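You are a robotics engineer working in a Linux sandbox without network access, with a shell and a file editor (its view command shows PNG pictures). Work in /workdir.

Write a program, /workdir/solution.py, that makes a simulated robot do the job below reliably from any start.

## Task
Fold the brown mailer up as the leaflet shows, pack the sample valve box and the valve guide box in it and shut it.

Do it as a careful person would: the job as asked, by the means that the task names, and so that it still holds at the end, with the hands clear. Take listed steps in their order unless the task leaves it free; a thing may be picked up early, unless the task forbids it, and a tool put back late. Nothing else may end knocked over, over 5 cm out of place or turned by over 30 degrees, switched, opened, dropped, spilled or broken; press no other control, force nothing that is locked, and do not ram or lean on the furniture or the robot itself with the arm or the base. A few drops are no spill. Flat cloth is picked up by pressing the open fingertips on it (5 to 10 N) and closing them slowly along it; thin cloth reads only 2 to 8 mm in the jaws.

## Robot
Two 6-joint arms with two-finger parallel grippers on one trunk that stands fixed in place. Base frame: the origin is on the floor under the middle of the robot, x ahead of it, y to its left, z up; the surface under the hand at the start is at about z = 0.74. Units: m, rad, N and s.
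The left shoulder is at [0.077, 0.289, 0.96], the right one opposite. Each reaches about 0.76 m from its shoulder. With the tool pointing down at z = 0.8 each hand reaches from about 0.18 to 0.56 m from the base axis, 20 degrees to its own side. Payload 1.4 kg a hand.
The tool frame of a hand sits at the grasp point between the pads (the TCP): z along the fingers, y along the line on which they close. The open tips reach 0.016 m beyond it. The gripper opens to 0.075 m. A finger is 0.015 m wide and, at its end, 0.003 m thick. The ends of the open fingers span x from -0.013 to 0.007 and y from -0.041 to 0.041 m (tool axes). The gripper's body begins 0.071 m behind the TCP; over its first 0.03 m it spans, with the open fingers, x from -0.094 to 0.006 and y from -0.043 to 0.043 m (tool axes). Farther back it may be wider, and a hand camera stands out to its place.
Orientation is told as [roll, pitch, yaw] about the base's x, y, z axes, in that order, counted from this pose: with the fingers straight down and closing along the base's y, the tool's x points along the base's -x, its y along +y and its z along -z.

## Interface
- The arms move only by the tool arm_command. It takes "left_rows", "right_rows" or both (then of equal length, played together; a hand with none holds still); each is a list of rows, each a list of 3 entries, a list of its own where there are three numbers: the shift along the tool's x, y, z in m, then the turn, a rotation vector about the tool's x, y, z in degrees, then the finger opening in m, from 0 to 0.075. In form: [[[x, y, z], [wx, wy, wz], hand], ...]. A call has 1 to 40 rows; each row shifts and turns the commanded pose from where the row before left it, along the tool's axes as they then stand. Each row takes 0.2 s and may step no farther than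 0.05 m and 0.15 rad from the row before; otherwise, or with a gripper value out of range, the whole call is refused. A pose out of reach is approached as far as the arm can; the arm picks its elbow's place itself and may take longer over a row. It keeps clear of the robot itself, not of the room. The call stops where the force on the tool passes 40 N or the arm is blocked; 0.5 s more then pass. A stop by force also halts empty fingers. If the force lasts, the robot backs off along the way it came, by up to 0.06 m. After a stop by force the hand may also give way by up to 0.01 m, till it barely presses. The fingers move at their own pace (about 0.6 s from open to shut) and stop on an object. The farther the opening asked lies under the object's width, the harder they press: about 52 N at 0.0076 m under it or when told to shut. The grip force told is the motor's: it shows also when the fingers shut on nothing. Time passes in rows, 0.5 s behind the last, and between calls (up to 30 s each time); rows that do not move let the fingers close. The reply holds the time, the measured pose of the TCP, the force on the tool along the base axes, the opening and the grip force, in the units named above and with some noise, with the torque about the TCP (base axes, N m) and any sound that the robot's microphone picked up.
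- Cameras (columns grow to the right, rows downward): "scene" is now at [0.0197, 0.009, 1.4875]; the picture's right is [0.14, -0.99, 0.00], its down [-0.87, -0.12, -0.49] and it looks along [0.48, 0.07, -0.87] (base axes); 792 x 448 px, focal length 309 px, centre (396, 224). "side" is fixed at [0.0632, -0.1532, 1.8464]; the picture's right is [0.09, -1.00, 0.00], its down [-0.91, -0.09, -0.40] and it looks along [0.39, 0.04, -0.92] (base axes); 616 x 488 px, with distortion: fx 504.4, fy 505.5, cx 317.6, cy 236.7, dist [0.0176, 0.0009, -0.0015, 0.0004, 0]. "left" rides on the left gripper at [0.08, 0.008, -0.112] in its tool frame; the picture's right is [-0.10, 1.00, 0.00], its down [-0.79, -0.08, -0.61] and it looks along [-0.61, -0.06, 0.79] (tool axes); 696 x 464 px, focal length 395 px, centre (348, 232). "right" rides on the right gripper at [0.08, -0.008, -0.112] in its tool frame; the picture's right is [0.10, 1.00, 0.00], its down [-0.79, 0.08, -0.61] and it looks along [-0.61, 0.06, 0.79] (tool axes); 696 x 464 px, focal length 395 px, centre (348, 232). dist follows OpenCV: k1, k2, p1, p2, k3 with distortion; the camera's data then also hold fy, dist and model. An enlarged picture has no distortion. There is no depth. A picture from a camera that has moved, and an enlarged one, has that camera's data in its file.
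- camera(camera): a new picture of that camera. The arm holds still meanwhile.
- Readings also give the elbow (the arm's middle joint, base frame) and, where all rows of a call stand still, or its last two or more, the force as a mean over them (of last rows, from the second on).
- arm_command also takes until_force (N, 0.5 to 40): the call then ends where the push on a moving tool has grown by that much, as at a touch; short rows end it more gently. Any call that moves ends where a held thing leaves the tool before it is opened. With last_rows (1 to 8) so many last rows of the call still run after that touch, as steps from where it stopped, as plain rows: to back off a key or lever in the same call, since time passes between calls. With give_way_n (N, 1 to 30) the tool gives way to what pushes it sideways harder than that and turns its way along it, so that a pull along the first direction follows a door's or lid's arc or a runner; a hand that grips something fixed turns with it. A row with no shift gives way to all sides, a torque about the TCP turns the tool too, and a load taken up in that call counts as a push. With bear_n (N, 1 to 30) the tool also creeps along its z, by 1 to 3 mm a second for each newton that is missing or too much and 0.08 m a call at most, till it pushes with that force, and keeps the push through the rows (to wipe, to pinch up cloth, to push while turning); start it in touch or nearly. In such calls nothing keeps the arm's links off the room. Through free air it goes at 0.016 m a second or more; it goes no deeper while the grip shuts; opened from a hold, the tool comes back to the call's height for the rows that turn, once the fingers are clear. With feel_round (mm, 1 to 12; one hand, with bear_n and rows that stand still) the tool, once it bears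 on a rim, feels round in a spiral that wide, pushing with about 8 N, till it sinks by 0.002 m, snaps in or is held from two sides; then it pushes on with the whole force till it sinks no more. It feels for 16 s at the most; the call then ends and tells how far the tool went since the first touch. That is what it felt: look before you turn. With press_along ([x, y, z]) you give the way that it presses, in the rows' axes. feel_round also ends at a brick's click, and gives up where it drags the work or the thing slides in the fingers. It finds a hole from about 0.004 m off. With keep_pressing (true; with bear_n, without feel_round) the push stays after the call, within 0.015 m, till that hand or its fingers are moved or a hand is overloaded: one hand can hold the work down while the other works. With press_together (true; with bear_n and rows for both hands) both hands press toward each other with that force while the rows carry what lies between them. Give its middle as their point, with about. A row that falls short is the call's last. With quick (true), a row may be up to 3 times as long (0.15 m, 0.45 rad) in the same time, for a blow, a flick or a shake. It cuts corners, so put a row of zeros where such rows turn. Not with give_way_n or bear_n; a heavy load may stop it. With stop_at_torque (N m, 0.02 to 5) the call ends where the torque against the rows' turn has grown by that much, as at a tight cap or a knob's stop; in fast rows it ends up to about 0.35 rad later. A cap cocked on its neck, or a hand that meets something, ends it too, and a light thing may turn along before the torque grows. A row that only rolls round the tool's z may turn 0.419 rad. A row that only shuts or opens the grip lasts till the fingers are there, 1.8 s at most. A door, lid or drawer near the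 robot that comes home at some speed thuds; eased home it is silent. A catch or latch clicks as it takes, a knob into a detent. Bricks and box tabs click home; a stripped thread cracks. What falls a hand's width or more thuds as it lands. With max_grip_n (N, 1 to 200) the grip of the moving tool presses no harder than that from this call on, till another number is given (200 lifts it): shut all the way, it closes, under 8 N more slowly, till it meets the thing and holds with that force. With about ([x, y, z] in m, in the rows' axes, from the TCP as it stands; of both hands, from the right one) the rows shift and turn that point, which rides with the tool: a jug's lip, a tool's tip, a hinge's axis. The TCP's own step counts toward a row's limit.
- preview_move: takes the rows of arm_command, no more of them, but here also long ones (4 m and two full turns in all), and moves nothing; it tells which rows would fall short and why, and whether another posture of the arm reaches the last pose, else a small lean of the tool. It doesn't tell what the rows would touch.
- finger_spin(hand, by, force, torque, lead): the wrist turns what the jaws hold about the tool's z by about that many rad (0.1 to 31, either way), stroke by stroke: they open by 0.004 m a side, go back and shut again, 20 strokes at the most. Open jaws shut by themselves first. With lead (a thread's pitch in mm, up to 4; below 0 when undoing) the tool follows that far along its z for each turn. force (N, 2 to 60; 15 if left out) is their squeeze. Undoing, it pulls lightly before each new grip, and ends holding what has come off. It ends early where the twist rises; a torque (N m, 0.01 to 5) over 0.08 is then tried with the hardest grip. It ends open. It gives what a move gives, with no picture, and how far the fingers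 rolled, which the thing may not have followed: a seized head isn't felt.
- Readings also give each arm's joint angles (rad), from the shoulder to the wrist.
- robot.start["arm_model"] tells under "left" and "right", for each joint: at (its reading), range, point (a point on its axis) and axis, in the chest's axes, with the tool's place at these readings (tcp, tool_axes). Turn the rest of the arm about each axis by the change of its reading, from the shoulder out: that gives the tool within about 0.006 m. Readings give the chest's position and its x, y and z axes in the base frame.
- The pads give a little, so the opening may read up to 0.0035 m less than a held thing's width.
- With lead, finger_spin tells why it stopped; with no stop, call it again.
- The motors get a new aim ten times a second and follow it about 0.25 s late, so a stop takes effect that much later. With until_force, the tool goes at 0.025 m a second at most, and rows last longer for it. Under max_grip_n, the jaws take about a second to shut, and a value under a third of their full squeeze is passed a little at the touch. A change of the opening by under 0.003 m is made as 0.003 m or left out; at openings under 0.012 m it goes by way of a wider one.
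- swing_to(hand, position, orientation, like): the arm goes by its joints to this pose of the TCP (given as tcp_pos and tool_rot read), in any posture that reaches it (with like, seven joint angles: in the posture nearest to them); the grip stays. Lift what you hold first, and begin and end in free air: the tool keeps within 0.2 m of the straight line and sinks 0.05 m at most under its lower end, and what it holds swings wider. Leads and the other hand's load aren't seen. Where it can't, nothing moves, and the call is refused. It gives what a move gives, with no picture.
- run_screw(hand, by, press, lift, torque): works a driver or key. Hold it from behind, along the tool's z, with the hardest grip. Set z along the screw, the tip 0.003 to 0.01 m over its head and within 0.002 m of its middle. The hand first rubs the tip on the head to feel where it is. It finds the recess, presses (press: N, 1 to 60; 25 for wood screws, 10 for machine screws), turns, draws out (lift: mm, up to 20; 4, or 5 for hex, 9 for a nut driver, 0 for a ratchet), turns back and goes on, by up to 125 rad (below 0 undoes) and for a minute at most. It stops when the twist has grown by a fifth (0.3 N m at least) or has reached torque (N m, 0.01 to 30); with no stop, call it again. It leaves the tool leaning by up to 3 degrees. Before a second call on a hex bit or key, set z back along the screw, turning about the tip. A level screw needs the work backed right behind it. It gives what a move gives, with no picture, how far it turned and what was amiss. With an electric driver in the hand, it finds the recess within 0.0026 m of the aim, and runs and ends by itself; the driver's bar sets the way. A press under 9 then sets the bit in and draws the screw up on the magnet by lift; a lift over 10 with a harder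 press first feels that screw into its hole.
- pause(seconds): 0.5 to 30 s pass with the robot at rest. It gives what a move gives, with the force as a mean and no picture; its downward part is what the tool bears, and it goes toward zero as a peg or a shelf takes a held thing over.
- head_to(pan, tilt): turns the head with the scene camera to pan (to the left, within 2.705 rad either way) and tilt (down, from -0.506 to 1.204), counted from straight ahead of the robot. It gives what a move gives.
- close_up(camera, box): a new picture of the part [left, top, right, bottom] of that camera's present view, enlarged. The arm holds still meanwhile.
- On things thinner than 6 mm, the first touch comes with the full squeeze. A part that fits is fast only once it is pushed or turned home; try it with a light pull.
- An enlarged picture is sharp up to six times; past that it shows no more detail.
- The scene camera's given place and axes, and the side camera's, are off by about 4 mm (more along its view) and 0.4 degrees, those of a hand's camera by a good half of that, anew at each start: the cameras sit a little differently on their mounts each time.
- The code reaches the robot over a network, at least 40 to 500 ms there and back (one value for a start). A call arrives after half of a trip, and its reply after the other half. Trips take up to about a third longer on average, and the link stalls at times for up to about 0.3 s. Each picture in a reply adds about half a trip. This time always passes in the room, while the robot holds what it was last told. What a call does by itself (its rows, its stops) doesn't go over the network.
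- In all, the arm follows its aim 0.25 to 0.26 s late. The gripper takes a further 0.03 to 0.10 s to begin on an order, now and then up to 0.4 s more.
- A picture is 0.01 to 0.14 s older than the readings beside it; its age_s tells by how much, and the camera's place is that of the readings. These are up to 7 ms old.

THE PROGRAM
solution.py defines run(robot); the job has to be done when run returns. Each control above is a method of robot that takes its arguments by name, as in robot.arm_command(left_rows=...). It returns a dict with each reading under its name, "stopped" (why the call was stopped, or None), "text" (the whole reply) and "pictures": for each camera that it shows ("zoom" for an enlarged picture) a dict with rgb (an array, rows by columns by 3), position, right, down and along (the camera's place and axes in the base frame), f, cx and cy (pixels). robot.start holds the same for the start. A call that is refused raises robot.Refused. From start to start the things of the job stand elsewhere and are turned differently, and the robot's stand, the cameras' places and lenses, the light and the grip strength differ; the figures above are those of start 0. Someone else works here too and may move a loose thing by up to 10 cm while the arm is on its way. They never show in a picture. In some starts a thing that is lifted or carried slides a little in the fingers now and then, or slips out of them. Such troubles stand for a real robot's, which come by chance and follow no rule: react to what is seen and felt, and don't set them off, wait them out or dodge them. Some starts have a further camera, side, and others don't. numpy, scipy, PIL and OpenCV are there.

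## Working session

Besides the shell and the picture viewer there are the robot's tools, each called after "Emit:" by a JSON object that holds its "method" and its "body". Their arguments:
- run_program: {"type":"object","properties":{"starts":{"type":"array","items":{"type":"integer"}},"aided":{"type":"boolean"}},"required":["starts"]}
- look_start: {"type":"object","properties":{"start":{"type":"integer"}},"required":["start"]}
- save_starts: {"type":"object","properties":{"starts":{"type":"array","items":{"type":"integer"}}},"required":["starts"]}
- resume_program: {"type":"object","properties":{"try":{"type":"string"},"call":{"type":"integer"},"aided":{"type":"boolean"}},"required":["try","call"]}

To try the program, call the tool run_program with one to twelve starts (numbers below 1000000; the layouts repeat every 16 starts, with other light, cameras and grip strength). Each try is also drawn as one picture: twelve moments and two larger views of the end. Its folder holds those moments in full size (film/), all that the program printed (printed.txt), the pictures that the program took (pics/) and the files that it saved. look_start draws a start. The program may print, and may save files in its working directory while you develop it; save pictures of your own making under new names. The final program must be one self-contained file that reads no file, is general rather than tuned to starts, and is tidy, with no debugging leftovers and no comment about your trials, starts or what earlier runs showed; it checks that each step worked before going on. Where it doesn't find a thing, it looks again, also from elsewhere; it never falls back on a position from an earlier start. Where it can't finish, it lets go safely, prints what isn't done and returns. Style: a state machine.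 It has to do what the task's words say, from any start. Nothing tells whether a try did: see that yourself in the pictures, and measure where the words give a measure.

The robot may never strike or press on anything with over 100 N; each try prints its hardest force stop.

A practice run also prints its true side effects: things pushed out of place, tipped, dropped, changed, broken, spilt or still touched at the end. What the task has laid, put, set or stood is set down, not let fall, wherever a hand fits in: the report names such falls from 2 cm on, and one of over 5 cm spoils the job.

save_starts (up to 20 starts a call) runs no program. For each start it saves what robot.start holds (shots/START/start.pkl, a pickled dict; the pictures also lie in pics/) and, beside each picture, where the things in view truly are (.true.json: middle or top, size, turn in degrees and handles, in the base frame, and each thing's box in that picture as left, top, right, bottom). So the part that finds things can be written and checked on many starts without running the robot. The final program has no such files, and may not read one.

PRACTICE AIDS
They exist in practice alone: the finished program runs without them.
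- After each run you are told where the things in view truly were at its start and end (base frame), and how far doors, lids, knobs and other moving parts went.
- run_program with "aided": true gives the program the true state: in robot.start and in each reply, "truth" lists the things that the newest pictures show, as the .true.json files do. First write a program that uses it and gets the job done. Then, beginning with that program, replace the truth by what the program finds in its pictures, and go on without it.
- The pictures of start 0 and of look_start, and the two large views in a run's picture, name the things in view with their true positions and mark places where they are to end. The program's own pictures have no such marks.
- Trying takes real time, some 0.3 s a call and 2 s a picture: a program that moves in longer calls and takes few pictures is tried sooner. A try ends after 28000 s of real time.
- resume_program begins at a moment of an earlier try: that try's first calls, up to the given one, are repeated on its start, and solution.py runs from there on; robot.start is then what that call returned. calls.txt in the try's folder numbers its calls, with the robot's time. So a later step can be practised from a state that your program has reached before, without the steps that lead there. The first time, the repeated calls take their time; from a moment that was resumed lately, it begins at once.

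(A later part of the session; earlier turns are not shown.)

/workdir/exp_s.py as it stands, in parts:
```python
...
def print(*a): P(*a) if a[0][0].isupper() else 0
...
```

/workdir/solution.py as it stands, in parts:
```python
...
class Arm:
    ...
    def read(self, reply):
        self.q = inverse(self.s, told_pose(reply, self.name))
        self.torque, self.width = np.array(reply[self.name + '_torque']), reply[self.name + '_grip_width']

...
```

View /tmp/z.png

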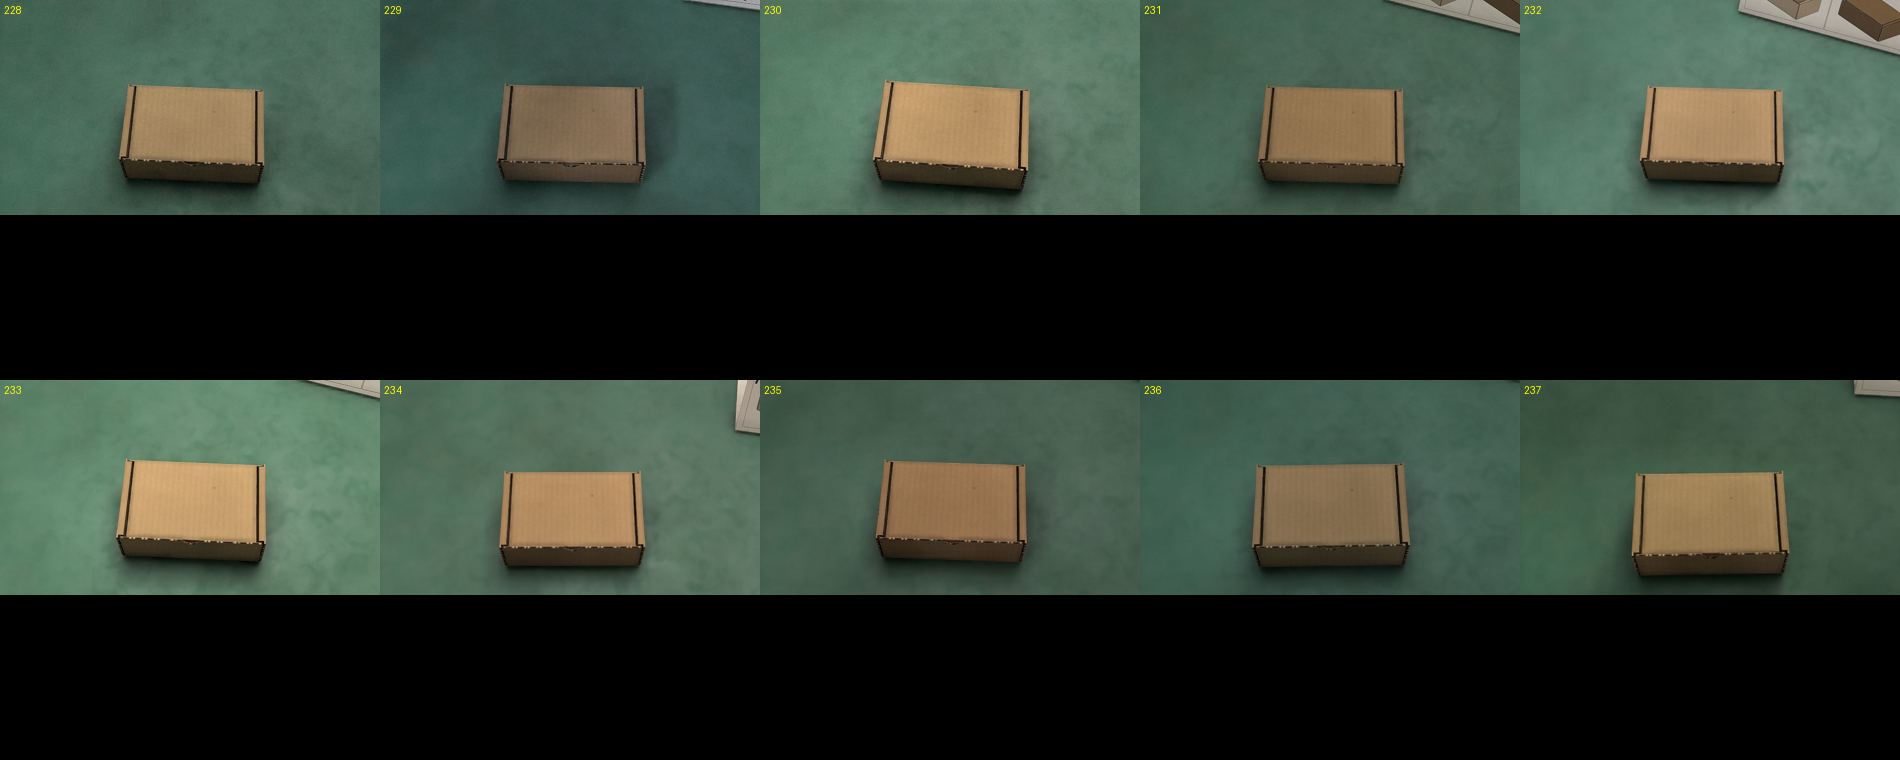

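View /tmp/h.png

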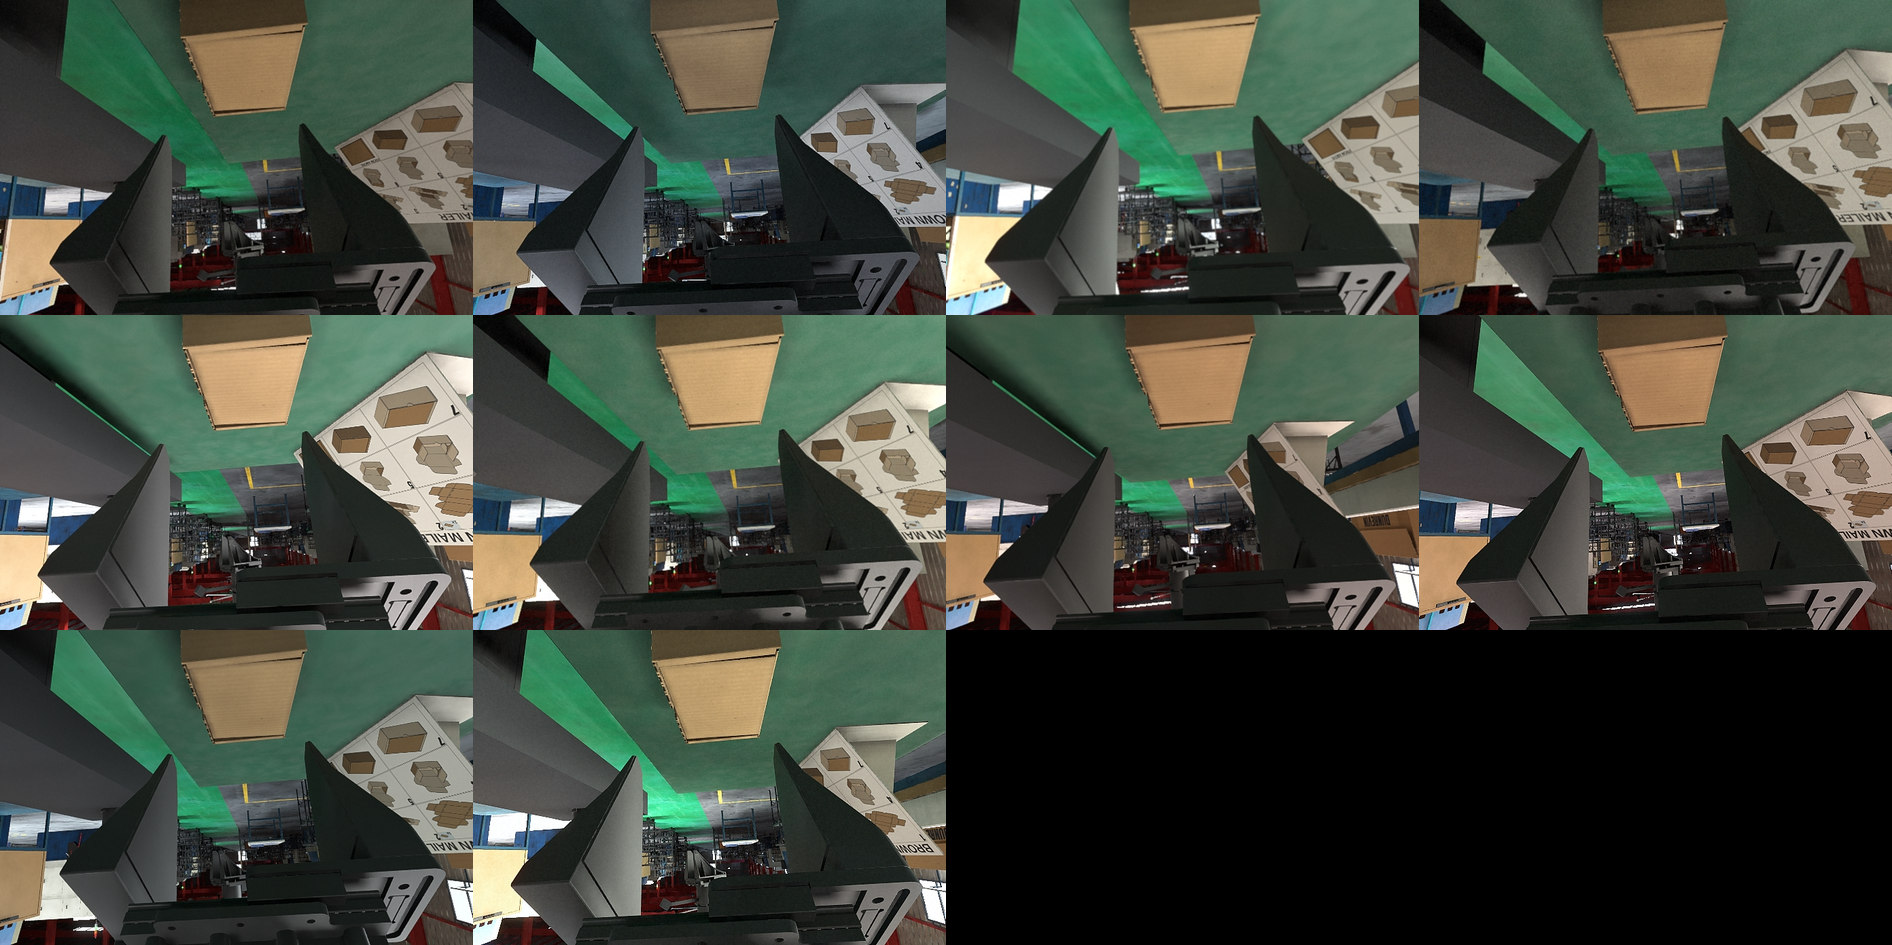

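```bash
cd /workdir; for s in 228 233 237; do cmp solution.py runs/079_start$s/solution.py && echo "identical to $s"; done; echo '--- file access / debugging / trial words'; grep -n -i -E "open\(|pickle|imwrite|imread|np\.(save|load)|truth|/workdir|cheat|debug|todo|trial|earlier run|start [0-9]|time\.sleep" solution.py; echo '--- prints'; grep -n "print(" solution.py; echo '--- imports'; grep -n -E "^(import|from) " solution.py; echo '--- names defined but never used'; python3 - <<'F'
import ast,re
src=open('/workdir/solution.py').read(); t=ast.parse(src)
names=[n.name for n in ast.walk(t) if isinstance(n,(ast.FunctionDef,ast.ClassDef))]
names+=[x.id for n in t.body if isinstance(n,ast.Assign) for g in n.targets for x in ast.walk(g) if isinstance(x,ast.Name)]
print([n for n in set(names) if len(re.findall(r'\b%s\b'%n,src))<2 and not n.startswith('__')])
F
echo '--- comments in the vision part'; grep -n -E '#|"""' vis.py | cut -c1-190
```

```text
identical to 228
identical to 233
identical to 237
--- file access / debugging / trial words
--- prints
1701:            print('  broke off:', trouble)
1706:        print(state.task)
1716:                print('Not done:', '; '.join(s.task for s in states[states.index(state):]))
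1718:        print('The mailer is folded, packed and shut.')
--- imports
1:import itertools
2:import re
3:from collections import Counter, namedtuple
4:from contextlib import suppress
5:from functools import partial
7:import cv2
8:import numpy as np
9:from scipy.optimize import least_squares, minimize
10:from scipy.spatial.transform import Rotation
--- names defined but never used
[]
--- comments in the vision part
3:# ---------------------------------------------------------------- the mailer and the two boxes
25:    """For each panel: what it hangs on, a point of its hinge, the hinge's axis, and its outline on the flat blank in mm.
29:    and the inner wall, W the lid's wing."""
53:    """The pose of each panel in the mailer's axes, with the hinges at these angles in degrees."""
62:    """The flat blank, drawn in cells of so many mm."""
70:    """Points along the flat blank's cut edges, and their outward normals."""
87:# ---------------------------------------------------------------- seeing
91:    """A picture, its camera, and what each pixel shows."""
99:        # Hues count from the bench's green, which takes out the camera's colour cast.
112:        """Pixels of points in the camera's axes."""
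119:        """What a pixel shows at some height over the bench."""
124:        """An image laid out on the cells of the bench's plan."""
141:    """Where on the plan a shape with so many cells of free rim fits best, turned by steps of degrees, and how well (up to 1)."""
154:    """Lower a cost by trying each number a step up and down, with ever smaller steps."""
169:    """Lower a cost by changing all numbers together, which also follows a slanting valley."""
178:    """Fit the flat blank's edges, from its pose T in the camera's axes, searching so many pixels in each round.
180:    Gives the pose, the weight that the picture lends it, and the number of edge points that agree."""
214:    """Fit an arm's errors to its camera's sights of the blank: joints, their way, the blank's place, its pose as seen, and its weight."""
225:    """An image that numbers the panels of the mailer as the camera sees them."""
240:# How well the mailer fits a picture: the pixels in which the outlines disagree, these less a reward for an even shade
241:# on each panel, and their share of the mailer's area.
246:    """A function that rates a place and angles of the mailer against a picture."""
264:    """Fit the mailer to a picture. choices lists groups of rival angles; the first angle of each group is then measured finely.
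266:    Gives the place, the angles, and the share of the mailer's area in which the outlines disagree."""
286:    """Where on the bench the mailer's outline, as it would look at M, fits best, and how well."""
297:    """Where on the bench a box is likeliest to lie, and how sure that is."""
317:    """Fit a box's outline to a picture, from its pose B. Gives the pose and the share of the outline that the box fills."""
327:    """A block round the leaflet, which leans back from the line where its white board stands on the bench."""
```

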